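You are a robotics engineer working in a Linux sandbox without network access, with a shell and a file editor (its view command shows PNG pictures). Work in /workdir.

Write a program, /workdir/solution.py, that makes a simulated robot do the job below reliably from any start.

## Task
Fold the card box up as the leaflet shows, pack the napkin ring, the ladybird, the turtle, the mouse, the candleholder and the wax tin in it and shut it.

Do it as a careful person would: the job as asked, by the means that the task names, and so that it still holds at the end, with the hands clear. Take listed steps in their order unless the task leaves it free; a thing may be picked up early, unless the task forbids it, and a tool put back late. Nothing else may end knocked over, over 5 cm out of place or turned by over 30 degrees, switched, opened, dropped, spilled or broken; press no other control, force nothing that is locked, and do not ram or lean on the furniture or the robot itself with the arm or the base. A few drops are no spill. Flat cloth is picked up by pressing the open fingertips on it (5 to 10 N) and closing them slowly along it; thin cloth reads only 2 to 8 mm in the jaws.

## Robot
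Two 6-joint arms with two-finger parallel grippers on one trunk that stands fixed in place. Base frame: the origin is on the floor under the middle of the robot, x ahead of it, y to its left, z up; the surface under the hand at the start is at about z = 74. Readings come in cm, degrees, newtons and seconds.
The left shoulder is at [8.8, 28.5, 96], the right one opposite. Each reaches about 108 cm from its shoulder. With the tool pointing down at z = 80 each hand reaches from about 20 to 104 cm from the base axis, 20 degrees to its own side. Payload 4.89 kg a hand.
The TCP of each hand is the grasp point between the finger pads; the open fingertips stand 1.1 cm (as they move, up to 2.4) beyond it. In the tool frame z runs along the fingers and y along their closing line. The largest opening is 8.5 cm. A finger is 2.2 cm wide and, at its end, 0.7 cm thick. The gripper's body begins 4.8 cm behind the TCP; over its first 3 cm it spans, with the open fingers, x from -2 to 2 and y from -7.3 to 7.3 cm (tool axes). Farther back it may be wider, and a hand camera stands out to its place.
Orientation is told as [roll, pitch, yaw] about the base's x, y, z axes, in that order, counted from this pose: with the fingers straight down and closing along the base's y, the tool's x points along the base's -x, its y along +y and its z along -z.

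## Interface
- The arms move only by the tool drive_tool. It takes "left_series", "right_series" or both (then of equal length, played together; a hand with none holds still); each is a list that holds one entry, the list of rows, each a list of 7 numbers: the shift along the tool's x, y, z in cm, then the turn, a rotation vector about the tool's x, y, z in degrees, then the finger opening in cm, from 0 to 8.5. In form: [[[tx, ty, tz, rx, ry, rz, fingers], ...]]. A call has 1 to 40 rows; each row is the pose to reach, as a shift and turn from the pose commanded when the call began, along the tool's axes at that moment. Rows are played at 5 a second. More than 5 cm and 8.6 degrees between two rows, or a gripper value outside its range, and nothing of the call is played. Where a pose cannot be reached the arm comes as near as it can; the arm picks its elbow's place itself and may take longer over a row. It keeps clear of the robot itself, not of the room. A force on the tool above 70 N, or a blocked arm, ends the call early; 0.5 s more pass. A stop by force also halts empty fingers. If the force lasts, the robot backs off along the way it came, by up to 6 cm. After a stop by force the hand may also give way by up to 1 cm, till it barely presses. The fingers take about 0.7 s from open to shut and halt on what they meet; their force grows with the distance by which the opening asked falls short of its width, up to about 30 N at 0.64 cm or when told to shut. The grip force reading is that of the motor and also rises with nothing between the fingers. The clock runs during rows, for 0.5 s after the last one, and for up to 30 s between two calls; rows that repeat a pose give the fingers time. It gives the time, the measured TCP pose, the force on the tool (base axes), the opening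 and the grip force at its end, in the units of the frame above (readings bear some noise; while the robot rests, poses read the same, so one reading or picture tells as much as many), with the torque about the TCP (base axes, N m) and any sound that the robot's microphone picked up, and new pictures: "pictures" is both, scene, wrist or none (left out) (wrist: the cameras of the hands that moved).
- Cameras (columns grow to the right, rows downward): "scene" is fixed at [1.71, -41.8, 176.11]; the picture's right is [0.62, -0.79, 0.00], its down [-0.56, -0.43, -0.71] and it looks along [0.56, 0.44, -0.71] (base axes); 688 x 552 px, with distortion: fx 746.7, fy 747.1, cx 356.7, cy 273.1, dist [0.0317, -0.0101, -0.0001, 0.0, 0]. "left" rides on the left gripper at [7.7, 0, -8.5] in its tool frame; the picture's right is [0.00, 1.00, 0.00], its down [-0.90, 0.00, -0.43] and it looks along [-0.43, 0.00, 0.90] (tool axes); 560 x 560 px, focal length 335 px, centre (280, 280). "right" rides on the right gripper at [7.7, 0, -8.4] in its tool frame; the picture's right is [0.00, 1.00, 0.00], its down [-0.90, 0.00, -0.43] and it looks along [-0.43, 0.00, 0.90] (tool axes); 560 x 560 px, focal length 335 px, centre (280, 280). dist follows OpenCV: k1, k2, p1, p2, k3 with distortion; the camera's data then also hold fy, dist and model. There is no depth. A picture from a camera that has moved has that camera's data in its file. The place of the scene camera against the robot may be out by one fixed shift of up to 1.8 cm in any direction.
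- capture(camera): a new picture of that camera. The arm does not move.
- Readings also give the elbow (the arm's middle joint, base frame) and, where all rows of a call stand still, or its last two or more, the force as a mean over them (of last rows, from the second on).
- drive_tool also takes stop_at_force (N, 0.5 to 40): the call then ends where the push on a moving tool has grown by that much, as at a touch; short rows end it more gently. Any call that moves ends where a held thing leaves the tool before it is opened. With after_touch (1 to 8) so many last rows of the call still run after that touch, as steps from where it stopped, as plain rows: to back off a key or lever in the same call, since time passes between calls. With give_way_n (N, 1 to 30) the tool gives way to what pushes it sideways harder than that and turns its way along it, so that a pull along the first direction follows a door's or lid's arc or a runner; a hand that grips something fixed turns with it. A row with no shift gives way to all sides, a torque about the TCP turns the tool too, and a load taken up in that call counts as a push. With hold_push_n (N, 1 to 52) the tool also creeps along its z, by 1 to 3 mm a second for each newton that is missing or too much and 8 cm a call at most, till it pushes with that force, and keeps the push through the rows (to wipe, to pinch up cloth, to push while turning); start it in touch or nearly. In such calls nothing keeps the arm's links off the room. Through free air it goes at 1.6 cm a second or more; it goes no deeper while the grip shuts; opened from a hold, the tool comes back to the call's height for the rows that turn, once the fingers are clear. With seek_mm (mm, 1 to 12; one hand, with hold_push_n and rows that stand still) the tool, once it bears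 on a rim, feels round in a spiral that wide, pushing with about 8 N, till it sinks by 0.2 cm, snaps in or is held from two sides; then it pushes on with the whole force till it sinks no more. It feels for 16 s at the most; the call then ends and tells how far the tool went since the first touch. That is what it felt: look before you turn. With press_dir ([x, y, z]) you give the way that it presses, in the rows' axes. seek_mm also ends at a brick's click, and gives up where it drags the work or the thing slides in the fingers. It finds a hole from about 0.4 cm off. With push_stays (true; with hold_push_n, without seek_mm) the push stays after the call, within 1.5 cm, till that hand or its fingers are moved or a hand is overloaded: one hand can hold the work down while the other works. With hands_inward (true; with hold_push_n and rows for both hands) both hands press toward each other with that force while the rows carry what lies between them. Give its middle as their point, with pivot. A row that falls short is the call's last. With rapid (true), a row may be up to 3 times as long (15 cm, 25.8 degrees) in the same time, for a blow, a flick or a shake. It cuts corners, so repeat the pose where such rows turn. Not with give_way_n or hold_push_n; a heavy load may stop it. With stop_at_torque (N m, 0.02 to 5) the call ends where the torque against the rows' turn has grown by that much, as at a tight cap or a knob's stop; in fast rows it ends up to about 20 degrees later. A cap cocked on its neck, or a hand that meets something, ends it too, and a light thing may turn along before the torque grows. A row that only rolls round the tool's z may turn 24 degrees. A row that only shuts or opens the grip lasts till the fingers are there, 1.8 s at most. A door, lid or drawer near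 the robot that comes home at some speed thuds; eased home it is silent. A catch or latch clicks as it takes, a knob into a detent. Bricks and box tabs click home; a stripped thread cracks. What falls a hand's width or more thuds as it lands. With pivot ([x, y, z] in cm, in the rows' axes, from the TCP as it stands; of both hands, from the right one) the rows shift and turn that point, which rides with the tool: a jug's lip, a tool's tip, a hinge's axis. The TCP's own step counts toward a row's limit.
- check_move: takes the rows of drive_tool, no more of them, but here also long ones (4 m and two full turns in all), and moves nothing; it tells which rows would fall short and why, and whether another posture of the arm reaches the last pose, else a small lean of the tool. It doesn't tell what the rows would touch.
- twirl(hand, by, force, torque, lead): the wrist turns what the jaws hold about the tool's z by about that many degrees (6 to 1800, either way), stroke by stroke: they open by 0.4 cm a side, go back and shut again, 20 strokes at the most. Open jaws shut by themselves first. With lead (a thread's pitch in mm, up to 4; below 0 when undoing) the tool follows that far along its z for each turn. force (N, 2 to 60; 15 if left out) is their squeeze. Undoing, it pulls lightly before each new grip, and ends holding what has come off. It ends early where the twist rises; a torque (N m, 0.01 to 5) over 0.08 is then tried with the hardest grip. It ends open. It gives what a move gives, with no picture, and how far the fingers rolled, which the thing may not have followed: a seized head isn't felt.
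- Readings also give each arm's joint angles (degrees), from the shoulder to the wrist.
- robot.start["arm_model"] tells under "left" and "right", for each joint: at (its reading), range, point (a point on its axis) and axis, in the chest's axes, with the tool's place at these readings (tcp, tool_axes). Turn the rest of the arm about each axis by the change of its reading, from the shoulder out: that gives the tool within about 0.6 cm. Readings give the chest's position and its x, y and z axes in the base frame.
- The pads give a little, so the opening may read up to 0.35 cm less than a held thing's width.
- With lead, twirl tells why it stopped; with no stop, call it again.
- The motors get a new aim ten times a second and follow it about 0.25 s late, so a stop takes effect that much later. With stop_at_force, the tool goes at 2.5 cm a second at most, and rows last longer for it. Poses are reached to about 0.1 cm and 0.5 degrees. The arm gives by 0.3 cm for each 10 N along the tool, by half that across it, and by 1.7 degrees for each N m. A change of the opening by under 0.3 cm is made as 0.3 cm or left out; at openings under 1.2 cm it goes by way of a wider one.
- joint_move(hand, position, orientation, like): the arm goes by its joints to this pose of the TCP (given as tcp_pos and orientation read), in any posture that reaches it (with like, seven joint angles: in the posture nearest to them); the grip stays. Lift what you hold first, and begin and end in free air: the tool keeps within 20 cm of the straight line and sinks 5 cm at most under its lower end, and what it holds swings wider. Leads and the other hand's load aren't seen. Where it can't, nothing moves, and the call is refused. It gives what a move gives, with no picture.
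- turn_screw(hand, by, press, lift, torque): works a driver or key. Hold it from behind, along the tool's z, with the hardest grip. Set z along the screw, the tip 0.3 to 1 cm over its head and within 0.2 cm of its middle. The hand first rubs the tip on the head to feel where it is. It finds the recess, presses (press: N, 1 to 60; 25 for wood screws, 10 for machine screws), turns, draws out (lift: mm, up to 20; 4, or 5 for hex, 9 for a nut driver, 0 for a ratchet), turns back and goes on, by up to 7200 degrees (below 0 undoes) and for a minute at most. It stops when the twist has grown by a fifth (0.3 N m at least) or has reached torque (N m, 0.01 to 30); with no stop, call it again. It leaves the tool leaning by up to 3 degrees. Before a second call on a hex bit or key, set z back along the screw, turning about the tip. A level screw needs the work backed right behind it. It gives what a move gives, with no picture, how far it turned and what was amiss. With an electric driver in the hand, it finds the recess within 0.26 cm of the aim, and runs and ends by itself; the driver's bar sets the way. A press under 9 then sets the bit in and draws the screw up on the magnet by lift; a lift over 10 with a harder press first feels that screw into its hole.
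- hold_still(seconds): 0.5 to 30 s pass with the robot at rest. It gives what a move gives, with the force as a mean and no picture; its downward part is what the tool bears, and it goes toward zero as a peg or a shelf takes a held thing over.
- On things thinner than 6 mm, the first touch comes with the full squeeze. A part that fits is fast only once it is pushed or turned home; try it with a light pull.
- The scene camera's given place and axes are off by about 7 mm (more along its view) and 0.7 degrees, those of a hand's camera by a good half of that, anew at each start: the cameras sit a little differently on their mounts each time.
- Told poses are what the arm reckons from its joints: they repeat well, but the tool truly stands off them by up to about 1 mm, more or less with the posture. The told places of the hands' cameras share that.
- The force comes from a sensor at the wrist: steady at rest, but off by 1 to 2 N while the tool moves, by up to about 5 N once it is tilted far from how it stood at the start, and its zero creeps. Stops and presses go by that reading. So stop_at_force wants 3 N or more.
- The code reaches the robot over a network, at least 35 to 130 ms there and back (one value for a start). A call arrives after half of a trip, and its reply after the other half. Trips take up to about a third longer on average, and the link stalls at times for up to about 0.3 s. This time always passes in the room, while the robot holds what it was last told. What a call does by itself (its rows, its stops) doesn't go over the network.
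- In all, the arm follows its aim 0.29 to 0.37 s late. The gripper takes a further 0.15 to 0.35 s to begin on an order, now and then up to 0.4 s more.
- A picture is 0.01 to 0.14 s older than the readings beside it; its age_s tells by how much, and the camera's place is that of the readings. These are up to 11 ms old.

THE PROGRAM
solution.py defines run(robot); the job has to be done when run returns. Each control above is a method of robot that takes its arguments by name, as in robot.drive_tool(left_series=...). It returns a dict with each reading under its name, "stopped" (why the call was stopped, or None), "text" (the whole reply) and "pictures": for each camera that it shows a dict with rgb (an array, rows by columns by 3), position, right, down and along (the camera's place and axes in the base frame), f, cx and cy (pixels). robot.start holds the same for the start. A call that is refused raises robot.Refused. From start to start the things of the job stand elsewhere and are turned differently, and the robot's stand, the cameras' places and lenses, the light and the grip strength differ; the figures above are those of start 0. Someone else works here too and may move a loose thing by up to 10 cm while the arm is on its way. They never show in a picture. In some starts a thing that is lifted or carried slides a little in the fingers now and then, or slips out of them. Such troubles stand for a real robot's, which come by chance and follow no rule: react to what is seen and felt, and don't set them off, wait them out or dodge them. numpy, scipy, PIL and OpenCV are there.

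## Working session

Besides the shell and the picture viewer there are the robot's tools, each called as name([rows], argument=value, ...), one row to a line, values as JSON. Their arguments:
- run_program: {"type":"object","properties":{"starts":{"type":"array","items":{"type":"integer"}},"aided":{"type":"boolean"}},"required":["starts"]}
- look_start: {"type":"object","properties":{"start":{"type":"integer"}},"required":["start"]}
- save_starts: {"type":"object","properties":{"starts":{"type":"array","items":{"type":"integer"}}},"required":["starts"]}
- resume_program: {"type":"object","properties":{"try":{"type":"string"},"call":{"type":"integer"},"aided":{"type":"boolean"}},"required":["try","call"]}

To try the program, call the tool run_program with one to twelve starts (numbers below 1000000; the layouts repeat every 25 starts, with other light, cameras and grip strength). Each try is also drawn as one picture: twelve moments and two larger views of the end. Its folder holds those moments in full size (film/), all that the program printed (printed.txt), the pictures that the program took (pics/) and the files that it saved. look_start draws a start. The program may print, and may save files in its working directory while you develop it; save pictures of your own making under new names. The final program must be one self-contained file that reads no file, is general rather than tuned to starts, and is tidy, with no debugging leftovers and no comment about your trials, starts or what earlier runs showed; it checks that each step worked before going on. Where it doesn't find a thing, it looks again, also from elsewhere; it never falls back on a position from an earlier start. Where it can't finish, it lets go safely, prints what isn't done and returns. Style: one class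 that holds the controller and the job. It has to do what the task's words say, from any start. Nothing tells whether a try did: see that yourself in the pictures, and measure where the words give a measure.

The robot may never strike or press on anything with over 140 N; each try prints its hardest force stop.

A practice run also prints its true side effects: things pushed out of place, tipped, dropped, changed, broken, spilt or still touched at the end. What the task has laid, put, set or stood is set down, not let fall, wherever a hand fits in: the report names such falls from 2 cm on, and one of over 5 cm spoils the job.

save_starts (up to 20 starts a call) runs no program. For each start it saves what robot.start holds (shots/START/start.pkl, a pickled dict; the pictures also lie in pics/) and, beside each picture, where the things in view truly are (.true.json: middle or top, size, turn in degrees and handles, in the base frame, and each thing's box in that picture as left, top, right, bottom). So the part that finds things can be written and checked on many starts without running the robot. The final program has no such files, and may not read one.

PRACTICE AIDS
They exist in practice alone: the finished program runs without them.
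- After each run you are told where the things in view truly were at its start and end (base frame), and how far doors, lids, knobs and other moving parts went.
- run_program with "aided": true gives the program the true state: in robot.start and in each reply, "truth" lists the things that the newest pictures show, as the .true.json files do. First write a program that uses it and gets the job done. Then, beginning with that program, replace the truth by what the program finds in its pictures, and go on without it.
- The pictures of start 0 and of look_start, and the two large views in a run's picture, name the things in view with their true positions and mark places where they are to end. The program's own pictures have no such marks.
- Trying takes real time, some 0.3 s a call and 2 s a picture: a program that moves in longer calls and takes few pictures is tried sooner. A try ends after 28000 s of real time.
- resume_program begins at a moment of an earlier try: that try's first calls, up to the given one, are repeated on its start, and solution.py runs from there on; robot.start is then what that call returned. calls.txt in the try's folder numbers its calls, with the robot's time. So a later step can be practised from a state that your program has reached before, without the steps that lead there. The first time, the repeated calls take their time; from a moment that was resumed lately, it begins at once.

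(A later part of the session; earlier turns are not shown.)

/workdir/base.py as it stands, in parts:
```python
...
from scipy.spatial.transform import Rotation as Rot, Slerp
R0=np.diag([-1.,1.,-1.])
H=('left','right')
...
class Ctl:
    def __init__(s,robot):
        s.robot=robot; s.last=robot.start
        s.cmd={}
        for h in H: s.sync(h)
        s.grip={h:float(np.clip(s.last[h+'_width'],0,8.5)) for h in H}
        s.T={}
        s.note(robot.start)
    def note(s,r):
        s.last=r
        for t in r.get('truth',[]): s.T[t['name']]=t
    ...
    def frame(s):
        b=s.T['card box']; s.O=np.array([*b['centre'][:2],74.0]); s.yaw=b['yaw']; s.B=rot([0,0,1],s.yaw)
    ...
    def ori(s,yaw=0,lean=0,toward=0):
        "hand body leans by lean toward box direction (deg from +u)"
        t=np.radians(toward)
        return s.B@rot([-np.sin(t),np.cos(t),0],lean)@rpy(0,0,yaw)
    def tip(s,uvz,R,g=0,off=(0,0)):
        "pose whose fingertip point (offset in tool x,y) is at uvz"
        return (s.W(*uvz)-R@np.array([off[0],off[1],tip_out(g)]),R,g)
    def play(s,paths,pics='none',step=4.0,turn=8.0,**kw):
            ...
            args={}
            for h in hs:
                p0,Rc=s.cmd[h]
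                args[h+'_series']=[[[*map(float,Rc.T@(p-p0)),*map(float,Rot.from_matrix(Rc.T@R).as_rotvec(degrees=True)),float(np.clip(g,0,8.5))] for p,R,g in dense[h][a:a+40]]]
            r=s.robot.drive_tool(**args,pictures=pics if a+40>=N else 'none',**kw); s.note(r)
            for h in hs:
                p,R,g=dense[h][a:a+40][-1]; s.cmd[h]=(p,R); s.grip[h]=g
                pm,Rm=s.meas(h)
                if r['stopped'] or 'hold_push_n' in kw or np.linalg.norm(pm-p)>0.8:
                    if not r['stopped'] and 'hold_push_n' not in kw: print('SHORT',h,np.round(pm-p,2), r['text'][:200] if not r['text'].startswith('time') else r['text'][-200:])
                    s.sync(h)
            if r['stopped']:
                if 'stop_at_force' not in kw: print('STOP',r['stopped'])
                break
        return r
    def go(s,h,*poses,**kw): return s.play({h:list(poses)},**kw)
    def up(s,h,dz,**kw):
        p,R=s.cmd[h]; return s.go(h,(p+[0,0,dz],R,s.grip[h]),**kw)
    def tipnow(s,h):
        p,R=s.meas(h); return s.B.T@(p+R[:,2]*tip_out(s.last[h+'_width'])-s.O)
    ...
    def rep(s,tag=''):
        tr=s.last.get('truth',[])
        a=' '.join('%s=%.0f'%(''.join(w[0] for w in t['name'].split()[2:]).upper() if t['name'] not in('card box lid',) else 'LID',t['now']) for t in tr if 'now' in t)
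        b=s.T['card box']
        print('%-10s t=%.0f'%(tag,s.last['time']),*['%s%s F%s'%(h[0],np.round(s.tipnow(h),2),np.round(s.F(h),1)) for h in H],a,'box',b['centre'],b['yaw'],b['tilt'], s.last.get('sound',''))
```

run_program(starts=[3], aided=true)

```text
start 3: the program ran to its end; ended at 24 s after 19 calls; force stops 0; side effects: order box is still touched; picture: runs/006_start3/film.png
truly, at the start (base frame, cm): card box middle [75.4, 12.0, 74.1], turned -6.0 degrees; napkin ring middle [67.6, -29.0, 75.0], turned 23.0 degrees; card box inside top [75.4, 12.2, 74.3], turned -6.0 degrees; ladybird middle [64.8, -10.8, 74.9], turned -47.0 degrees; turtle middle [84.8, -27.3, 74.9], turned -127.0 degrees; mouse middle [85.8, -11.8, 75.0], turned 107.0 degrees; candleholder middle [74.7, -22.2, 75.0], turned 144.0 degrees; wax tin middle [73.8, -13.3, 74.9], turned -23.0 degrees; card box left side middle [63.9, 13.1, 74.1], turned to 0.0 degrees (shut 90.0, open 0.0); card box left back ear middle [65.0, 24.1, 74.1], turned to 0.0 degrees (shut 90.0, open 0.0); card box left front ear middle [62.8, 1.9, 74.1], turned to -0.0 degrees (shut 90.0, open 0.0); card box left lid wing middle [67.0, 34.9, 74.1], turned to 0.0 degrees (shut 90.0, open 0.0); card box back wall middle [76.5, 23.0, 74.1], turned to -0.0 degrees (shut 90.0, open 0.0); card box lid middle [77.5, 33.5, 74.1], turned to 0.0 degrees (shut 90.0, open 0.0); card box front wall middle [74.3, 1.0, 74.1], turned to -0.0 degrees (shut 90.0, open 0.0); card box wall top middle [74.1, -1.7, 74.1], turned to -0.0 degrees (shut 90.0, open 0.0)
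truly, at the end (base frame, cm): card box middle [75.5, 12.2, 74.1], turned -6.0 degrees; napkin ring middle [67.6, -29.0, 75.0], turned 23.0 degrees; card box inside top [75.5, 12.4, 74.3], turned -6.0 degrees; ladybird middle [64.8, -10.8, 74.9], turned -47.0 degrees; turtle middle [84.8, -27.3, 74.9], turned -127.0 degrees; mouse middle [85.8, -11.8, 75.0], turned 107.0 degrees; candleholder middle [74.7, -22.2, 75.0], turned 144.0 degrees; wax tin middle [73.8, -13.3, 74.9], turned -23.0 degrees; card box left side middle [64.0, 13.3, 74.1], turned to 0.0 degrees (shut 90.0, open 0.0); card box front wall middle [74.4, 1.2, 74.1], turned to 0.0 degrees (shut 90.0, open 0.0); card box wall top middle [74.2, -1.6, 74.2], turned to -0.0 degrees (shut 90.0, open 0.0); card box left back ear middle [65.1, 24.3, 74.2], turned to 0.0 degrees (shut 90.0, open 0.0); card box inner wall middle [73.9, -4.2, 74.2], turned to -0.0 degrees (shut 90.0, open 0.0); card box right side middle [87.0, 11.1, 74.1], turned to 0.0 degrees (shut 90.0, open 0.0); card box right front ear middle [85.9, -0.1, 74.2], turned to 0.0 degrees (shut 90.0, open 0.0); card box left front ear middle [62.9, 2.1, 74.2], turned to 0.0 degrees (shut 90.0, open 0.0)
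truly, parts that move: card box left side turns from 90 (shut) to 0 (open) degrees: 0 at the start, 0 to 0 on the way, 0 at the end; card box left back ear turns from 90 (shut) to 0 (open) degrees: 0 at the start, 0 to 0 on the way, 0 at the end; card box left front ear turns from 90 (shut) to 0 (open) degrees: -0 at the start, -0 to -0 on the way, 0 at the end; card box left lid wing turns from 90 (shut) to 0 (open) degrees: 0 at the start, 0 to 0 on the way, 0 at the end; card box back wall turns from 90 (shut) to 0 (open) degrees: -0 at the start, -0 to -0 on the way, -0 at the end; card box lid turns from 90 (shut) to 0 (open) degrees: 0 at the start, 0 to 0 on the way, 0 at the end; card box front wall turns from 90 (shut) to 0 (open) degrees: -0 at the start, -0 to -0 on the way, 0 at the end; card box wall top turns from 90 (shut) to 0 (open) degrees: -0 at the start, -0 to -0 on the way, -0 at the end
e now lies on the row's line, as far along as the tool got
up         t=10 l[-15.73   1.96   0.29] F[ 0.3  0.  -0.1] r[ 0.11 -3.29  0.36] F[-0.6 -4.9 10.3] LS=0 FW=0 WT=-0 LBE=0 IW=-0 RS=0 RFE=0 LFE=0 box [75.5, 12.2, 74.1] -6.0 0 
low        t=11 l[-15.68   2.06   0.13] F[ 0.2 -0.2 -0.5] r[ 0.11 -3.28  0.36] F[-0.9 -5.2 10.8] LS=0 FW=0 WT=-0 LBE=0 IW=-0 RS=0 RFE=0 LFE=0 box [75.5, 12.2, 74.1] -6.0 0 
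push       t=12 l[-15.3    2.07   0.14] F[-0.3 -0.2 -0.3] r[ 0.11 -3.28  0.36] F[-0.8 -4.7 10.8] LS=0 FW=0 WT=-0 LBE=0 IW=-0 RS=0 RFE=0 LFE=0 box [75.5, 12.2, 74.1] -6.0 0 
push       t=13 l[-15.21   2.05   0.17] F[-0.2 -0.1 -0.4] r[ 0.11 -3.28  0.36] F[-0.7 -4.5 10.4] LS=0 FW=0 WT=-0 LBE=0 IW=-0 RS=0 RFE=0 LFE=0 box [75.5, 12.2, 74.1] -6.0 0 
push       t=14 l[-15.05   2.03   0.12] F[-0.   0.2 -0.5] r[ 0.11 -3.28  0.36] F[-0.5 -4.4 10.5] LS=0 FW=0 WT=-0 LBE=0 IW=-0 RS=0 RFE=0 LFE=0 box [75.5, 12.2, 74.1] -6.0 0 
push       t=15 l[-14.97   2.03   0.15] F[-0.4  0.1 -0.5] r[ 0.11 -3.28  0.36] F[-0.3 -4.4 10.6] LS=0 FW=0 WT=-0 LBE=0 IW=-0 RS=0 RFE=0 LFE=0 box [75.5, 12.2, 74.1] -6.0 0 
arc3       t=16 l[-15.     2.05   0.35] F[ 0.1 -0.3 -0.8] r[ 0.11 -3.27  0.36] F[-1.  -4.6 10.8] LS=0 FW=0 WT=-0 LBE=0 IW=-0 RS=0 RFE=0 LFE=0 box [75.5, 12.2, 74.1] -6.0 0 
arc6       t=16 l[-14.93   2.04   0.48] F[ 0.  -0.1 -0.4] r[ 0.11 -3.27  0.36] F[-0.4 -4.1 10.3] LS=0 FW=0 WT=-0 LBE=0 IW=-0 RS=0 RFE=0 LFE=0 box [75.5, 12.2, 74.1] -6.0 0 
arc10      t=17 l[-14.95   2.01   0.73] F[-0.  -0.5 -0.3] r[ 0.11 -3.27  0.36] F[-0.3 -4.2 10.5] LS=0 FW=0 WT=-0 LBE=0 IW=-0 RS=0 RFE=0 LFE=0 box [75.5, 12.2, 74.1] -6.0 0 
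arc15      t=18 l[-14.81   2.01   1.08] F[ 0.  -0.4 -0.6] r[ 0.11 -3.27  0.36] F[-0.6 -4.  10.3] LS=0 FW=0 WT=-0 LBE=0 IW=-0 RS=0 RFE=0 LFE=0 box [75.5, 12.2, 74.1] -6.0 0 
arc20      t=20 l[-14.69   1.99   1.45] F[-0.1  0.1 -0.7] r[ 0.11 -3.27  0.36] F[-0.6 -4.2 10.2] LS=0 FW=0 WT=-0 LBE=0 IW=-0 RS=0 RFE=0 LFE=0 box [75.5, 12.2, 74.1] -6.0 0 
arc30      t=21 l[-14.37   2.03   2.01] F[ 0.  -0.2 -0.8] r[ 0.12 -3.26  0.36] F[-0.8 -4.9 10.6] LS=0 FW=0 WT=-0 LBE=0 IW=-0 RS=0 RFE=0 LFE=0 box [75.5, 12.2, 74.1] -6.0 0 
arc45      t=22 l[-13.63   2.04   2.79] F[-0.4 -0.1 -1. ] r[ 0.12 -3.26  0.36] F[-0.8 -4.8 10.9] LS=0 FW=0 WT=-0 LBE=0 IW=-0 RS=0 RFE=0 LFE=0 box [75.5, 12.2, 74.1] -6.0 0 
rel        t=24 l[-15.99   1.98   2.08] F[-0.  -0.6 -0.8] r[ 0.12 -3.25  0.36] F[-0.7 -4.7 10.8] LS=0 FW=0 WT=-0 LBE=0 IW=-0 RS=0 RFE=0 LFE=0 box [75.5, 12.2, 74.1] -6.0 0 
28.116349697113037
```

```bash
cd /workdir; cat $(ls -d runs/* | tail -1)/printed.txt
```

```text
above      t=3 l[-15.67   1.97   8.01] F[ 0.  -0.4 -0.4] r[-0.07 -3.96 12.06] F[-0.3 -1.  -0.7] LS=0 LBE=0 FW=-0 WT=-0 LFE=-0 IW=0 RS=0 RFE=-0 box [75.4, 12.0, 74.1] -6.0 0 
hold       t=5 l[-15.67   1.97   7.96] F[-0.2 -0.2 -0.1] r[ 0.   -3.79  1.1 ] F[ 0.3 -1.5  0. ] FW=-0 WT=-0 LS=0 IW=0 RS=0 LFE=-0 RFE=-0 LBE=0 box [75.4, 12.0, 74.1] -6.0 0 
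.1]
right_force: [0.1, -1.5, 0.0]
right_still pressing with: 12
right_torque: [0.21, 0.01, 0.0]
right_width: 0.0
right_grip_force: 36.6
right_joint angles: [20.1, 56.0, 0.0, 69.1, 136.7, 67.8, 28.4]
right_elbow: [38.82, -29.21, 119.8]
right joints allow a turn about the tool's z of: [140.0, -200.0]
chest position: [-0.02, -0.0, 95.98]
chest axes: [[1.0, 0.0, 0.0], [0.0, 1.0, 0.0], [0.0, 0.0, 1.0]]
table      t=10 l[-15.7    1.98   0.06] F[ 0.  -0.3  0.3] r[ 0.11 -3.29  0.36] F[-0.6 -4.8 10.4] LS=0 FW=0 WT=-0 LBE=0 IW=-0 RS=0 RFE=0 LFE=0 box [75.5, 12.2, 74.1] -6.0 0 
stopped in row 12 (left hand): the force on the tool changed by as much as was asked; the commanded pose now lies on the row's line, as far along as the tool got
up         t=10 l[-15.73   1.96   0.29] F[ 0.3  0.  -0.1] r[ 0.11 -3.29  0.36] F[-0.6 -4.9 10.3] LS=0 FW=0 WT=-0 LBE=0 IW=-0 RS=0 RFE=0 LFE=0 box [75.5, 12.2, 74.1] -6.0 0 
low        t=11 l[-15.68   2.06   0.13] F[ 0.2 -0.2 -0.5] r[ 0.11 -3.28  0.36] F[-0.9 -5.2 10.8] LS=0 FW=0 WT=-0 LBE=0 IW=-0 RS=0 RFE=0 LFE=0 box [75.5, 12.2, 74.1] -6.0 0 
push       t=12 l[-15.3    2.07   0.14] F[-0.3 -0.2 -0.3] r[ 0.11 -3.28  0.36] F[-0.8 -4.7 10.8] LS=0 FW=0 WT=-0 LBE=0 IW=-0 RS=0 RFE=0 LFE=0 box [75.5, 12.2, 74.1] -6.0 0 
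push       t=13 l[-15.21   2.05   0.17] F[-0.2 -0.1 -0.4] r[ 0.11 -3.28  0.36] F[-0.7 -4.5 10.4] LS=0 FW=0 WT=-0 LBE=0 IW=-0 RS=0 RFE=0 LFE=0 box [75.5, 12.2, 74.1] -6.0 0 
push       t=14 l[-15.05   2.03   0.12] F[-0.   0.2 -0.5] r[ 0.11 -3.28  0.36] F[-0.5 -4.4 10.5] LS=0 FW=0 WT=-0 LBE=0 IW=-0 RS=0 RFE=0 LFE=0 box [75.5, 12.2, 74.1] -6.0 0 
push       t=15 l[-14.97   2.03   0.15] F[-0.4  0.1 -0.5] r[ 0.11 -3.28  0.36] F[-0.3 -4.4 10.6] LS=0 FW=0 WT=-0 LBE=0 IW=-0 RS=0 RFE=0 LFE=0 box [75.5, 12.2, 74.1] -6.0 0 
arc3       t=16 l[-15.     2.05   0.35] F[ 0.1 -0.3 -0.8] r[ 0.11 -3.27  0.36] F[-1.  -4.6 10.8] LS=0 FW=0 WT=-0 LBE=0 IW=-0 RS=0 RFE=0 LFE=0 box [75.5, 12.2, 74.1] -6.0 0 
arc6       t=16 l[-14.93   2.04   0.48] F[ 0.  -0.1 -0.4] r[ 0.11 -3.27  0.36] F[-0.4 -4.1 10.3] LS=0 FW=0 WT=-0 LBE=0 IW=-0 RS=0 RFE=0 LFE=0 box [75.5, 12.2, 74.1] -6.0 0 
arc10      t=17 l[-14.95   2.01   0.73] F[-0.  -0.5 -0.3] r[ 0.11 -3.27  0.36] F[-0.3 -4.2 10.5] LS=0 FW=0 WT=-0 LBE=0 IW=-0 RS=0 RFE=0 LFE=0 box [75.5, 12.2, 74.1] -6.0 0 
arc15      t=18 l[-14.81   2.01   1.08] F[ 0.  -0.4 -0.6] r[ 0.11 -3.27  0.36] F[-0.6 -4.  10.3] LS=0 FW=0 WT=-0 LBE=0 IW=-0 RS=0 RFE=0 LFE=0 box [75.5, 12.2, 74.1] -6.0 0 
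arc20      t=20 l[-14.69   1.99   1.45] F[-0.1  0.1 -0.7] r[ 0.11 -3.27  0.36] F[-0.6 -4.2 10.2] LS=0 FW=0 WT=-0 LBE=0 IW=-0 RS=0 RFE=0 LFE=0 box [75.5, 12.2, 74.1] -6.0 0 
arc30      t=21 l[-14.37   2.03   2.01] F[ 0.  -0.2 -0.8] r[ 0.12 -3.26  0.36] F[-0.8 -4.9 10.6] LS=0 FW=0 WT=-0 LBE=0 IW=-0 RS=0 RFE=0 LFE=0 box [75.5, 12.2, 74.1] -6.0 0 
arc45      t=22 l[-13.63   2.04   2.79] F[-0.4 -0.1 -1. ] r[ 0.12 -3.26  0.36] F[-0.8 -4.8 10.9] LS=0 FW=0 WT=-0 LBE=0 IW=-0 RS=0 RFE=0 LFE=0 box [75.5, 12.2, 74.1] -6.0 0 
rel        t=24 l[-15.99   1.98   2.08] F[-0.  -0.6 -0.8] r[ 0.12 -3.25  0.36] F[-0.7 -4.7 10.8] LS=0 FW=0 WT=-0 LBE=0 IW=-0 RS=0 RFE=0 LFE=0 box [75.5, 12.2, 74.1] -6.0 0 
28.116349697113037
```

```bash
cd /workdir && python3 - <<'E'
s=open('base.py').read()
s=s.replace("R0=np.diag","_LOG=open('log.txt','w')\ndef print(*a):\n    _LOG.write(' '.join(str(x) for x in a)+'\\n'); _LOG.flush()\nnp.set_printoptions(suppress=True,linewidth=200)\nR0=np.diag",1)
s=s.replace("if r['stopped'] or 'hold_push_n' in kw or np.linalg.norm(pm-p)>0.8:","if r['stopped'] or 'hold_push_n' in kw or np.linalg.norm(pm-p)>1.2:")
open('base.py','w').write(s)
E
cat > L <<'E'
#!/bin/bash
d=$(ls -d /workdir/runs/* | tail -1); echo $d; cat $d/log.txt | cut -c1-${1:-230}
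E
chmod +x L
cat base.py > solution.py; cat >> solution.py <<'E'
def run(robot):
    c=Ctl(robot); c.frame(); t0=time.time()
    Rr=c.ori(0,25,-90); Rl=c.ori(0,0,0)
    c.play({'right':[c.tip((0,-4,12),Rr)],'left':[c.tip((-14-1.1-0.6,2,8),Rl)]}); 
    c.go('right',c.tip((0,-4,1.2),Rr)); 
    c.go('right',c.tip((0,-4,0.0),Rr),stop_at_force=6,step=0.2); c.rep('hold')
    c.up('right',-0.3); c.rep('hold')
    c.go('left',c.tip((-15.7,2,1),Rl))
    r=c.go('left',c.tip((-15.7,2,-0.5),Rl),stop_at_force=3,step=0.1); c.rep('table')
    c.go('left',c.tip((-15.7,2,0.05),Rl));c.rep('low')
    c.go('left',c.tip((-14.2,2,0.05),Rl),stop_at_force=3,step=0.1,pics='both');c.rep('push')
    u0,_,z0=c.tipnow('left')
    for a in (3,6,10,15,20,30,45):
        A=np.radians(a)
        c.go('left',c.tip((u0+0.05+4.75*(1-np.cos(A)),2,z0+4.75*np.sin(A)*0.9),Rl),step=0.3,pics='scene' if a in(10,45) else 'none');c.rep('arc%d'%a)
    c.go('left',c.tip((-16,2,2),Rl),step=0.5);c.rep('rel')
    print(time.time()-t0)
E
```

```text
(no output)
```

run_program(starts=[3], aided=true)

```text
start 3: the program ran to its end; ended at 25 s after 16 calls; force stops 0; side effects: order box is still touched; picture: runs/007_start3/film.png
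truly, at the start (base frame, cm): card box middle [75.4, 12.0, 74.1], turned -6.0 degrees; napkin ring middle [67.6, -29.0, 75.0], turned 23.0 degrees; card box inside top [75.4, 12.2, 74.3], turned -6.0 degrees; ladybird middle [64.8, -10.8, 74.9], turned -47.0 degrees; turtle middle [84.8, -27.3, 74.9], turned -127.0 degrees; mouse middle [85.8, -11.8, 75.0], turned 107.0 degrees; candleholder middle [74.7, -22.2, 75.0], turned 144.0 degrees; wax tin middle [73.8, -13.3, 74.9], turned -23.0 degrees; card box left side middle [63.9, 13.1, 74.1], turned to 0.0 degrees (shut 90.0, open 0.0); card box left back ear middle [65.0, 24.1, 74.1], turned to 0.0 degrees (shut 90.0, open 0.0); card box left front ear middle [62.8, 1.9, 74.1], turned to -0.0 degrees (shut 90.0, open 0.0); card box left lid wing middle [67.0, 34.9, 74.1], turned to 0.0 degrees (shut 90.0, open 0.0); card box back wall middle [76.5, 23.0, 74.1], turned to -0.0 degrees (shut 90.0, open 0.0); card box lid middle [77.5, 33.5, 74.1], turned to 0.0 degrees (shut 90.0, open 0.0); card box front wall middle [74.3, 1.0, 74.1], turned to -0.0 degrees (shut 90.0, open 0.0); card box wall top middle [74.1, -1.7, 74.1], turned to -0.0 degrees (shut 90.0, open 0.0)
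truly, at the end (base frame, cm): card box middle [76.1, 11.9, 74.1], turned -6.0 degrees; napkin ring middle [67.6, -29.0, 75.0], turned 23.0 degrees; card box inside top [76.1, 12.1, 74.3], turned -6.0 degrees; ladybird middle [64.8, -10.8, 74.9], turned -47.0 degrees; turtle middle [84.8, -27.3, 74.9], turned -127.0 degrees; mouse middle [85.8, -11.8, 75.0], turned 107.0 degrees; candleholder middle [74.7, -22.2, 75.0], turned 144.0 degrees; wax tin middle [73.8, -13.3, 74.9], turned -23.0 degrees; card box front wall middle [74.9, 0.9, 74.2], turned to 0.0 degrees (shut 90.0, open 0.0); card box left side middle [64.6, 13.2, 74.2], turned to 0.0 degrees (shut 90.0, open 0.0); card box wall top middle [74.6, -1.8, 74.2], turned to -0.0 degrees (shut 90.0, open 0.0); card box left back ear middle [65.8, 24.1, 74.2], turned to 0.0 degrees (shut 90.0, open 0.0); card box inner wall middle [74.3, -4.5, 74.2], turned to -0.0 degrees (shut 90.0, open 0.0); card box left front ear middle [63.3, 2.0, 74.2], turned to 0.0 degrees (shut 90.0, open 0.0); card box right side middle [87.5, 10.7, 74.2], turned to 0.0 degrees (shut 90.0, open 0.0); card box right front ear middle [86.3, -0.5, 74.2], turned to 0.0 degrees (shut 90.0, open 0.0)
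truly, parts that move: card box left side turns from 90 (shut) to 0 (open) degrees: 0 at the start, 0 to 0 on the way, 0 at the end; card box left back ear turns from 90 (shut) to 0 (open) degrees: 0 at the start, 0 to 0 on the way, 0 at the end; card box left front ear turns from 90 (shut) to 0 (open) degrees: -0 at the start, -0 to -0 on the way, 0 at the end; card box left lid wing turns from 90 (shut) to 0 (open) degrees: 0 at the start, 0 to 0 on the way, 0 at the end; card box back wall turns from 90 (shut) to 0 (open) degrees: -0 at the start, -0 to -0 on the way, -0 at the end; card box lid turns from 90 (shut) to 0 (open) degrees: 0 at the start, 0 to 0 on the way, 0 at the end; card box front wall turns from 90 (shut) to 0 (open) degrees: -0 at the start, -0 to -0 on the way, 0 at the end; card box wall top turns from 90 (shut) to 0 (open) degrees: -0 at the start, -0 to -0 on the way, -0 at the end
```

```bash
cd /workdir; ./L
```

```text
/workdir/runs/007_start3
hold       t=6 l[-15.69   1.98   7.99] F[-0.1 -0.3 -0.2] r[ 0.05 -3.99  0.46] F[ 0.2 -0.9  0.8] FW=0 WT=-0 LS=0 IW=-0 RS=0 RFE=0 LFE=0 LBE=0 box [75.4, 12.0, 74.1] -6.0 0 
hold       t=7 l[-15.7    1.97   7.99] F[ 0.  -0.3 -0.1] r[ 0.04 -3.99  0.41] F[-1.2 -1.8  5.4] FW=0 WT=-0 LS=0 IW=-0 RS=0 RFE=0 LFE=0 LBE=0 box [75.4, 12.0, 74.1] -6.0 0 
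table      t=11 l[-15.72   1.95   0.02] F[-0.1 -0.5  0.3] r[ 0.04 -3.99  0.46] F[ 0.5 -1.3  0.9] LS=0 FW=0 WT=-0 LBE=0 IW=-0 RS=0 RFE=0 LFE=0 box [75.4, 12.0, 74.1] -6.0 0 
low        t=12 l[-15.72   1.95   0.02] F[ 0.1 -0.5  0.1] r[ 0.05 -3.99  0.46] F[ 0.4 -1.3  0.8] LS=0 FW=0 WT=-0 LBE=0 IW=-0 RS=0 RFE=0 LFE=0 box [75.4, 12.0, 74.1] -6.0 0 
push       t=15 l[-14.36   2.03   0.06] F[-0.4 -0.5 -0.5] r[ 0.03 -4.02  0.46] F[ 0.7 -1.3 -0.2] LS=0 FW=0 WT=-0 LBE=0 IW=-0 LFE=0 RS=0 RFE=0 box [76.1, 11.9, 74.1] -6.0 0 
arc3       t=16 l[-14.4    2.03   0.26] F[-0.1 -0.2  0. ] r[ 0.04 -4.01  0.47] F[ 0.2 -1.4 -0.4] LS=0 FW=0 WT=-0 LBE=0 IW=-0 LFE=0 RS=0 RFE=0 box [76.1, 11.9, 74.1] -6.0 0 
arc6       t=17 l[-14.31   1.94   0.46] F[-0.3 -0.1 -0.4] r[ 0.04 -4.    0.47] F[ 0.2 -1.5 -0.6] LS=0 FW=0 WT=-0 LBE=0 IW=-0 LFE=0 RS=0 RFE=0 box [76.1, 11.9, 74.1] -6.0 0 
arc10      t=18 l[-14.28   1.94   0.78] F[-0.1 -0.4 -0.8] r[ 0.04 -4.    0.47] F[ 0.4 -1.4 -0.5] LS=0 FW=0 WT=-0 LBE=0 IW=-0 LFE=0 RS=0 RFE=0 box [76.1, 11.9, 74.1] -6.0 0 
arc15      t=19 l[-14.19   1.95   1.09] F[-0.1 -0.2 -0.2] r[ 0.04 -4.    0.47] F[ 0.2 -1.4 -0.6] LS=0 FW=0 WT=-0 LBE=0 IW=-0 LFE=0 RS=0 RFE=0 box [76.1, 11.9, 74.1] -6.0 0 
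arc20      t=20 l[-14.07   1.94   1.5 ] F[ 0.1 -0.3 -0.3] r[ 0.04 -4.    0.47] F[ 0.2 -1.4 -0.6] LS=0 FW=0 WT=-0 LBE=0 IW=-0 LFE=0 RS=0 RFE=0 box [76.1, 11.9, 74.1] -6.0 0 
arc30      t=22 l[-13.76   1.96   2.17] F[-0.3 -0.3 -0.5] r[ 0.04 -4.    0.47] F[ 0.1 -1.5 -0.5] LS=0 FW=0 WT=-0 LBE=0 IW=-0 LFE=0 RS=0 RFE=0 box [76.1, 11.9, 74.1] -6.0 0 
arc45      t=23 l[-13.03   1.98   3.13] F[-0.1 -0.3 -0.4] r[ 0.04 -4.    0.47] F[ 0.1 -1.5 -0.6] LS=0 FW=0 WT=-0 LBE=0 IW=-0 LFE=0 RS=0 RFE=0 box [76.1, 11.9, 74.1] -6.0 0 
rel        t=25 l[-16.03   1.95   2.01] F[ 0.1 -0.4  0.2] r[ 0.04 -4.    0.47] F[ 0.3 -1.4 -0.5] FW=0 LS=0 WT=-0 LBE=0 IW=-0 LFE=0 RS=0 RFE=0 box [76.1, 11.9, 74.1] -6.0 0 
34.9553747177124
```

```bash
cd /workdir && cat >> base.py <<'E'
    def hold(s,h,n=15,rows=4):
        p,R=s.cmd[h]
        r=s.go(h,*[(p,R,s.grip[h])]*rows,hold_push_n=n,push_stays=True,press_dir=[float(x) for x in R.T@[0,0,-1.]])
        return r
    def wait(s,t): s.note(s.robot.hold_still(seconds=t))
E
cat base.py > solution.py; cat >> solution.py <<'E'
def run(robot):
    c=Ctl(robot); c.frame(); t0=time.time()
    Rr=c.ori(0,25,-90); Rl=c.ori(0,0,0)
    c.play({'right':[c.tip((0,-4,12),Rr)],'left':[c.tip((-14-1.1-0.6,2,8),Rl)]}); 
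    c.go('right',c.tip((0,-4,0.7),Rr)); 
    c.hold('right',20); c.rep('hold')
    c.go('left',c.tip((-15.7,2,1),Rl))
    c.go('left',c.tip((-15.7,2,0.03),Rl));c.rep('low')
    for u in (-15.1,-15.0,-14.9,-14.8):
        c.go('left',c.tip((u,2,0.03),Rl));c.rep('push')
    u0=-14.8;z0=0.03
    for a in (3,6,10,15,20,30,45):
        A=np.radians(a)
        c.go('left',c.tip((u0+4.75*(1-np.cos(A)),2,z0+4.75*np.sin(A)*0.9),Rl),step=0.3,pics='scene' if a in(10,45) else 'none');c.rep('arc%d'%a)
    c.go('left',c.tip((-16,2,2),Rl),step=0.5);c.rep('rel')
    print(time.time()-t0)
E
```

```text
(no output)
```

run_program(starts=[3], aided=true)

```text
start 3: the program ran to its end; ended at 20 s after 17 calls; force stops 0; side effects: order box is still touched; picture: runs/008_start3/film.png
truly, at the start (base frame, cm): card box middle [75.4, 12.0, 74.1], turned -6.0 degrees; napkin ring middle [67.6, -29.0, 75.0], turned 23.0 degrees; card box inside top [75.4, 12.2, 74.3], turned -6.0 degrees; ladybird middle [64.8, -10.8, 74.9], turned -47.0 degrees; turtle middle [84.8, -27.3, 74.9], turned -127.0 degrees; mouse middle [85.8, -11.8, 75.0], turned 107.0 degrees; candleholder middle [74.7, -22.2, 75.0], turned 144.0 degrees; wax tin middle [73.8, -13.3, 74.9], turned -23.0 degrees; card box left side middle [63.9, 13.1, 74.1], turned to 0.0 degrees (shut 90.0, open 0.0); card box left back ear middle [65.0, 24.1, 74.1], turned to 0.0 degrees (shut 90.0, open 0.0); card box left front ear middle [62.8, 1.9, 74.1], turned to -0.0 degrees (shut 90.0, open 0.0); card box left lid wing middle [67.0, 34.9, 74.1], turned to 0.0 degrees (shut 90.0, open 0.0); card box back wall middle [76.5, 23.0, 74.1], turned to -0.0 degrees (shut 90.0, open 0.0); card box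 lid middle [77.5, 33.5, 74.1], turned to 0.0 degrees (shut 90.0, open 0.0); card box front wall middle [74.3, 1.0, 74.1], turned to -0.0 degrees (shut 90.0, open 0.0); card box wall top middle [74.1, -1.7, 74.1], turned to -0.0 degrees (shut 90.0, open 0.0)
truly, at the end (base frame, cm): card box middle [75.5, 12.0, 74.1], turned -6.0 degrees; napkin ring middle [67.6, -29.0, 75.0], turned 23.0 degrees; card box inside top [75.5, 12.2, 74.3], turned -6.0 degrees; ladybird middle [64.8, -10.8, 74.9], turned -47.0 degrees; turtle middle [84.8, -27.3, 74.9], turned -127.0 degrees; mouse middle [85.8, -11.8, 75.0], turned 107.0 degrees; candleholder middle [74.7, -22.2, 75.0], turned 144.0 degrees; wax tin middle [73.8, -13.3, 74.9], turned -23.0 degrees; card box front wall middle [74.4, 1.0, 74.1], turned to 0.0 degrees (shut 90.0, open 0.0); card box left side middle [64.0, 13.2, 74.2], turned to 1.3 degrees (shut 90.0, open 0.0); card box wall top middle [74.2, -1.7, 74.2], turned to -0.0 degrees (shut 90.0, open 0.0); card box left back ear middle [65.1, 24.1, 74.2], turned to 0.0 degrees (shut 90.0, open 0.0); card box inner wall middle [73.9, -4.4, 74.2], turned to -0.0 degrees (shut 90.0, open 0.0); card box right side middle [87.0, 10.9, 74.1], turned to 0.0 degrees (shut 90.0, open 0.0); card box right front ear middle [85.9, -0.3, 74.2], turned to 0.0 degrees (shut 90.0, open 0.0); card box left front ear middle [62.9, 2.0, 74.2], turned to 0.0 degrees (shut 90.0, open 0.0)
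truly, parts that move: card box left side turns from 90 (shut) to 0 (open) degrees: 0 at the start, 0 to 1.4 on the way, 1.3 at the end; card box left back ear turns from 90 (shut) to 0 (open) degrees: 0 at the start, 0 to 0 on the way, 0 at the end; card box left front ear turns from 90 (shut) to 0 (open) degrees: -0 at the start, -0 to -0 on the way, 0 at the end; card box left lid wing turns from 90 (shut) to 0 (open) degrees: 0 at the start, 0 to 0 on the way, 0 at the end; card box back wall turns from 90 (shut) to 0 (open) degrees: -0 at the start, -0 to -0 on the way, -0 at the end; card box lid turns from 90 (shut) to 0 (open) degrees: 0 at the start, 0 to 0 on the way, 0 at the end; card box front wall turns from 90 (shut) to 0 (open) degrees: -0 at the start, -0 to -0 on the way, 0 at the end; card box wall top turns from 90 (shut) to 0 (open) degrees: -0 at the start, -0 to -0 on the way, -0 at the end
```

```bash
cd /workdir; ./L
```

```text
/workdir/runs/008_start3
hold       t=6 l[-15.73   1.97   8.02] F[ 0.  -0.2 -0.1] r[ 0.07 -4.    0.34] F[-6.4 -4.  19.8] FW=0 WT=-0 LS=0 IW=-0 RS=0 RFE=0 LFE=0 LBE=0 box [75.4, 12.0, 74.1] -6.0 0 
low        t=8 l[-15.74   1.97   0.08] F[-0.1 -0.3 -0.1] r[ 0.07 -4.    0.33] F[-6.3 -3.6 20. ] LS=0 FW=0 WT=-0 LBE=0 IW=-0 RS=0 RFE=0 LFE=0 box [75.4, 12.0, 74.1] -6.0 0 
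push       t=8 l[-15.16   1.97   0.13] F[-0.4 -0.2 -0.1] r[ 0.08 -4.    0.33] F[-6.  -3.9 19.8] LS=0 FW=0 WT=-0 LBE=0 IW=-0 RS=0 RFE=0 LFE=0 box [75.4, 12.0, 74.1] -6.0 0 
push       t=9 l[-15.08   1.96   0.06] F[-0.3 -0.3 -0.1] r[ 0.08 -4.    0.33] F[-6.2 -3.6 19.8] LS=0 FW=0 WT=-0 LBE=0 IW=-0 RS=0 RFE=0 LFE=0 box [75.4, 12.0, 74.1] -6.0 0 
push       t=10 l[-14.98   1.96   0.09] F[-2.4 -0.3  0. ] r[ 0.09 -4.    0.34] F[-5.4 -3.5 19.6] LS=0 FW=0 WT=-0 LBE=0 IW=-0 RS=0 RFE=0 LFE=0 box [75.4, 12.0, 74.1] -6.0 0 
push       t=11 l[-14.91   1.97   0.08] F[-4.6  0.3  0.7] r[ 0.15 -4.01  0.32] F[-3.5 -2.8 18.6] LS=0 FW=0 WT=-0 LBE=0 IW=-0 RS=0 RFE=0 LFE=0 box [75.5, 12.0, 74.1] -6.0 0 
arc3       t=12 l[-14.89   2.     0.21] F[-2.9 -0.  -1. ] r[ 0.15 -4.01  0.32] F[-3.6 -2.8 19. ] LS=1 FW=0 WT=-0 LBE=0 IW=-0 RS=0 RFE=0 LFE=0 box [75.5, 12.0, 74.1] -6.0 0 
arc6       t=13 l[-14.77   1.95   0.54] F[ 0.  -0.1 -0.4] r[ 0.15 -4.    0.33] F[-3.5 -2.7 19. ] LS=1 FW=0 WT=-0 LBE=0 IW=-0 RS=0 RFE=0 LFE=0 box [75.5, 12.0, 74.1] -6.0 0 
arc10      t=14 l[-14.74   1.98   0.78] F[-0.3 -0.4 -0.8] r[ 0.16 -3.99  0.32] F[-3.7 -2.9 19.1] LS=1 FW=0 WT=-0 LBE=0 IW=-0 RS=0 RFE=0 LFE=0 box [75.5, 12.0, 74.1] -6.0 0 
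arc15      t=15 l[-14.68   1.97   1.15] F[-0.1 -0.1 -0.9] r[ 0.16 -3.99  0.32] F[-3.6 -3.  18.9] LS=1 FW=0 WT=-0 LBE=0 IW=-0 RS=0 RFE=0 LFE=0 box [75.5, 12.0, 74.1] -6.0 0 
arc20      t=16 l[-14.56   1.93   1.51] F[-0.2 -0.1 -0.7] r[ 0.16 -3.99  0.33] F[-3.6 -2.8 19. ] LS=1 FW=0 WT=-0 LBE=0 IW=-0 RS=0 RFE=0 LFE=0 box [75.5, 12.0, 74.1] -6.0 0 
arc30      t=17 l[-14.2    2.     2.24] F[-0.4 -0.3 -0.5] r[ 0.16 -3.99  0.33] F[-3.5 -3.  19.1] LS=1 FW=0 WT=-0 LBE=0 IW=-0 RS=0 RFE=0 LFE=0 box [75.5, 12.0, 74.1] -6.0 0 
arc45      t=18 l[-13.48   2.03   3.11] F[-0.3 -0.3 -0.6] r[ 0.16 -3.99  0.33] F[-3.3 -2.7 19.2] LS=1 FW=0 WT=-0 LBE=0 IW=-0 RS=0 RFE=0 LFE=0 box [75.5, 12.0, 74.1] -6.0 0 
rel        t=20 l[-16.07   1.99   2.07] F[ 0.2 -0.2 -0.1] r[ 0.17 -3.99  0.33] F[-3.6 -2.8 18.9] FW=0 LS=1 WT=-0 LBE=0 IW=-0 RS=0 RFE=0 LFE=0 box [75.5, 12.0, 74.1] -6.0 0 
29.183114528656006
```

```bash
cd /workdir && cat base.py > solution.py; cat >> solution.py <<'E'
def run(robot):
    c=Ctl(robot); c.frame(); t0=time.time()
    Rr=c.ori(0,25,-70); Rl=c.ori(0,0,0)
    c.play({'right':[c.tip((4,-4,12),Rr)],'left':[c.tip((-14-1.1-0.6,2,8),Rl)]}); 
    c.go('right',c.tip((4,-4,0.7),Rr)); 
    c.hold('right',35,6); c.rep('hold')
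    c.go('left',c.tip((-15.7,2,1),Rl))
    c.go('left',c.tip((-15.7,2,-0.03),Rl));c.rep('low')
    for u in (-15.0,-14.7,-14.4):
        c.go('left',c.tip((u,2,-0.03),Rl));c.rep('push')
    u0=-14.4;z0=-0.03
    for a in (2,4,6,10,15,20,30,45):
        A=np.radians(a)
        c.go('left',c.tip((u0+4.75*(1-np.cos(A)),2,z0+4.75*np.sin(A)*0.9),Rl),step=0.3);c.rep('arc%d'%a)
    c.go('left',c.tip((-16,2,2),Rl),step=0.5);c.rep('rel')
    if c.T['card box left side']['now']<8: return
    for top in (60,90,120,150,170):
        c.go('left',c.tip((-16,2,0.2),Rl))
        path=[]
        for a in np.arange(10,top+1,10):
            A=np.radians(a)
            if a<90: path.append(c.tip((-9.15-4.8*np.cos(A)-1.1-0.14*np.sin(A),2,max(0.2,3.5*np.sin(A)-0.5)),Rl))
            else: path.append(c.tip((-9.15-3.5*np.cos(A)-1.1-0.14*np.sin(A),2,0.14+3.5*np.sin(A)-0.14*np.cos(A)),Rl))
        c.go('left',*path); c.rep('fold%d'%top)
        c.wait(1); c.rep('fold%d'%top)
        c.go('left',*path[::-1][:len(path)-1],c.tip((-16,2,1),Rl)); c.rep('rel')
        c.wait(5); c.rep('wait')
    c.wait(30); c.rep('wait')
    print(time.time()-t0)
E
```

```text
(no output)
```

run_program(starts=[3], aided=true)

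```text
start 3: the program ran to its end; ended at 22 s after 17 calls; force stops 0; side effects: order box is still touched; picture: runs/009_start3/film.png
truly, at the start (base frame, cm): card box middle [75.4, 12.0, 74.1], turned -6.0 degrees; napkin ring middle [67.6, -29.0, 75.0], turned 23.0 degrees; card box inside top [75.4, 12.2, 74.3], turned -6.0 degrees; ladybird middle [64.8, -10.8, 74.9], turned -47.0 degrees; turtle middle [84.8, -27.3, 74.9], turned -127.0 degrees; mouse middle [85.8, -11.8, 75.0], turned 107.0 degrees; candleholder middle [74.7, -22.2, 75.0], turned 144.0 degrees; wax tin middle [73.8, -13.3, 74.9], turned -23.0 degrees; card box left side middle [63.9, 13.1, 74.1], turned to 0.0 degrees (shut 90.0, open 0.0); card box left back ear middle [65.0, 24.1, 74.1], turned to 0.0 degrees (shut 90.0, open 0.0); card box left front ear middle [62.8, 1.9, 74.1], turned to -0.0 degrees (shut 90.0, open 0.0); card box left lid wing middle [67.0, 34.9, 74.1], turned to 0.0 degrees (shut 90.0, open 0.0); card box back wall middle [76.5, 23.0, 74.1], turned to -0.0 degrees (shut 90.0, open 0.0); card box lid middle [77.5, 33.5, 74.1], turned to 0.0 degrees (shut 90.0, open 0.0); card box front wall middle [74.3, 1.0, 74.1], turned to -0.0 degrees (shut 90.0, open 0.0); card box wall top middle [74.1, -1.7, 74.1], turned to -0.0 degrees (shut 90.0, open 0.0)
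truly, at the end (base frame, cm): card box middle [75.8, 12.1, 74.1], turned -6.0 degrees; napkin ring middle [67.6, -29.0, 75.0], turned 23.0 degrees; card box inside top [75.8, 12.2, 74.3], turned -6.0 degrees; ladybird middle [64.8, -10.8, 74.9], turned -47.0 degrees; turtle middle [84.8, -27.3, 74.9], turned -127.0 degrees; mouse middle [85.8, -11.8, 75.0], turned 107.0 degrees; candleholder middle [74.7, -22.2, 75.0], turned 144.0 degrees; wax tin middle [73.8, -13.3, 74.9], turned -23.0 degrees; card box left side middle [64.3, 13.2, 74.2], turned to 0.7 degrees (shut 90.0, open 0.0); card box front wall middle [74.7, 1.1, 74.1], turned to 0.0 degrees (shut 90.0, open 0.0); card box right side middle [87.3, 10.9, 74.1], turned to 0.1 degrees (shut 90.0, open 0.0); card box right front ear middle [86.1, -0.3, 74.2], turned to 0.0 degrees (shut 90.0, open 0.0); card box wall top middle [74.4, -1.7, 74.2], turned to -0.0 degrees (shut 90.0, open 0.0); card box left back ear middle [65.4, 24.2, 74.2], turned to 0.0 degrees (shut 90.0, open 0.0); card box inner wall middle [74.1, -4.3, 74.2], turned to -0.0 degrees (shut 90.0, open 0.0); card box left front ear middle [63.1, 2.0, 74.2], turned to 0.0 degrees (shut 90.0, open 0.0)
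truly, parts that move: card box left side turns from 90 (shut) to 0 (open) degrees: 0 at the start, 0 to 5 on the way, 0.7 at the end; card box left back ear turns from 90 (shut) to 0 (open) degrees: 0 at the start, 0 to 0 on the way, 0 at the end; card box left front ear turns from 90 (shut) to 0 (open) degrees: -0 at the start, -0 to -0 on the way, 0 at the end; card box left lid wing turns from 90 (shut) to 0 (open) degrees: 0 at the start, 0 to 0 on the way, 0 at the end; card box back wall turns from 90 (shut) to 0 (open) degrees: -0 at the start, -0 to -0 on the way, 0 at the end; card box lid turns from 90 (shut) to 0 (open) degrees: 0 at the start, 0 to 0 on the way, 0 at the end; card box front wall turns from 90 (shut) to 0 (open) degrees: -0 at the start, -0 to -0 on the way, 0 at the end; card box wall top turns from 90 (shut) to 0 (open) degrees: -0 at the start, -0 to -0 on the way, -0 at the end
```

```bash
cd /workdir; ./L | sed -E 's/ (FW|WT|IW|RS|RFE)=-?0//g'
```

```text
/workdir/runs/009_start3
hold       t=6 l[-15.8    1.99   8.1 ] F[ 0.1 -0.5  0.1] r[ 4.11 -3.97  0.42] F[-11.7  -7.5  34.9] LS=0 LBE=0 BW=0 box [75.5, 12.0, 74.1] -5.0 0 
low        t=9 l[-15.72   1.99   0.02] F[ 0.1 -0.7  0.5] r[ 4.13 -3.95  0.42] F[-8.8 -6.5 34.7] LS=0 LBE=0 LFE=0 box [75.5, 12.0, 74.1] -5.0 0 
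push       t=10 l[-15.02   2.02   0.04] F[ 0.  -0.3 -0.2] r[ 4.13 -3.95  0.42] F[-8.3 -6.3 34.4] LS=0 LBE=0 LFE=0 box [75.5, 12.1, 74.1] -5.0 0 
push       t=11 l[-14.86   2.05   0.04] F[-7.5  1.1  1.9] r[ 4.19 -3.93  0.42] F[-6.4 -6.  33.5] LS=0 LBE=0 LFE=0 box [75.5, 12.1, 74.1] -6.0 0 
push       t=12 l[-14.75   2.08   0.04] F[-10.8   2.2   2.4] r[ 4.3  -3.92  0.41] F[-4.2 -5.5 33.5] LS=0 LBE=0 LFE=0 box [75.7, 12.1, 74.1] -6.0 0 
arc2       t=13 l[-14.7    2.07   0.04] F[-10.8   3.    0.5] r[ 4.36 -3.92  0.4 ] F[-3.2 -4.7 34.3] LS=0 LBE=0 LFE=0 box [75.7, 12.1, 74.1] -6.0 0 
arc4       t=14 l[-14.68   2.04   0.08] F[-9.7  2.8 -0.7] r[ 4.38 -3.93  0.39] F[-2.9 -4.8 34.1] LS=0 LBE=0 LFE=0 box [75.7, 12.1, 74.1] -6.0 0 
arc6       t=14 l[-14.68   2.06   0.25] F[-9.3  2.6 -1. ] r[ 4.39 -3.92  0.39] F[-2.8 -4.7 34.2] LS=2 LBE=0 LFE=0 box [75.7, 12.1, 74.1] -6.0 0 
arc10      t=15 l[-14.65   2.     0.56] F[-8.2  0.9 -1.6] r[ 4.4  -3.92  0.39] F[-2.4 -4.8 34.2] LS=5 LBE=0 LFE=0 box [75.7, 12.1, 74.1] -6.0 0 
arc15      t=16 l[-14.22   2.01   1.05] F[-0.1 -0.  -0.4] r[ 4.41 -3.92  0.39] F[-2.5 -4.5 34.2] LS=1 LBE=0 LFE=0 box [75.8, 12.1, 74.1] -6.0 0 
arc20      t=17 l[-14.06   1.97   1.41] F[-0.2 -0.2 -0.4] r[ 4.41 -3.92  0.39] F[-2.4 -4.5 34.5] LS=1 LBE=0 LFE=0 box [75.8, 12.1, 74.1] -6.0 0 
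arc30      t=19 l[-13.77   1.94   2.12] F[-0.4 -0.  -0.4] r[ 4.41 -3.92  0.39] F[-2.3 -4.4 34.3] LS=1 LBE=0 LFE=0 box [75.8, 12.1, 74.1] -6.0 0 
arc45      t=20 l[-13.     1.98   3.01] F[-0.2 -0.1 -0.4] r[ 4.41 -3.91  0.39] F[-2.5 -4.2 34.2] LS=1 LBE=0 LFE=0 box [75.8, 12.1, 74.1] -6.0 0 
rel        t=22 l[-15.98   1.99   2.07] F[ 0.1 -0.1 -0.2] r[ 4.42 -3.91  0.39] F[-2.  -4.1 33.9] LS=1 LBE=0 LFE=0 box [75.8, 12.1, 74.1] -6.0 0 
```

```bash
cd /workdir && python3 - <<'E'
s=open('base.py').read()
s=s.replace("for t in tr if 'now' in t)","for t in tr if 'now' in t and abs(t['now'])>0.6)")
s=s.replace("'box',b['centre'],b['yaw'],b['tilt'], s.last.get('sound',''))","'box',b['centre'][:2],b['yaw'],b['tilt'] or '', *[l for l in s.last['text'].split('\\n') if 'sound' in l or 'heard' in l])")
s=s.replace("s.last=robot.start\n","s.last=robot.start; s.show=H\n")
s=s.replace("for h in H],a,","for h in s.show],a,")
open('base.py','w').write(s)
E
cat base.py > solution.py; cat >> solution.py <<'E'
def run(robot):
    c=Ctl(robot); c.frame(); t0=time.time(); c.show=['left']
    Rr=c.ori(0,25,-70); Rl=c.ori(0,0,0)
    c.play({'right':[c.tip((4,-4,12),Rr)],'left':[c.tip((-14-1.1-0.6,2,8),Rl)]}); 
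    c.go('right',c.tip((4,-4,0.7),Rr)); 
    c.hold('right',35,6); c.rep('hold')
    for inter,top,n in ((0.45,30,6),(0.6,30,4),(0.3,30,8)):
        c.frame()
        c.go('left',c.tip((-15.7,2,1),Rl),c.tip((-15.7,2,-0.1),Rl));c.rep('low')
        u0=-15.05+inter
        c.go('left',c.tip((u0,2,-0.1),Rl),step=0.3);c.rep('push')
        c.go('left',*[c.tip((u0+4.8*(1-np.cos(A)),2,4.8*np.sin(A)),Rl) for A in np.radians(np.linspace(0,top,n+1)[1:])]);c.rep('arc')
        ok=c.T['card box left side']['now']>15
        c.go('left',c.tip((-16,2,2),Rl),step=0.5);c.rep('rel')
        if ok: break
    else: return
    c.frame()
    for top in (60,90,120,150,170):
        c.go('left',c.tip((-16,2,0.2),Rl))
        path=[]
        a0=c.T['card box left side']['now']
        if a0<8: return
        if a0<35:
            Rt=c.ori(0,15,180)
            c.go('left',c.tip((-14.6,2,0.35),Rt,off=(-1.1,0)))
            c.go('left',c.tip((-13.8,2,0.35),Rt,off=(-1.1,0)),c.tip((-13.3,2,1.0),Rt,off=(-1.1,0)),c.tip((-12.5,2,2),Rt,off=(-1.1,0)),step=0.4); c.rep('under')
            a0=50
        for a in np.arange(int(a0/10)*10,top+1,10):
            A=np.radians(a)
            if a<90: path.append(c.tip((-9.15-4.8*np.cos(A)-1.1-0.14*np.sin(A),2,max(0.2,3.5*np.sin(A)-0.5)),Rl))
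            else: path.append(c.tip((-9.15-3.5*np.cos(A)-1.1-0.14*np.sin(A),2,0.14+3.5*np.sin(A)-0.14*np.cos(A)),Rl))
        c.go('left',*path); c.rep('fold%d'%top)
        c.wait(1); c.rep('fold%d'%top)
        c.go('left',*path[::-1],c.tip((-16,2,1),Rl)); c.rep('rel')
        c.wait(5); c.rep('wait')
    c.wait(30); c.rep('wait')
    print(time.time()-t0)
E
```

```text
(no output)
```

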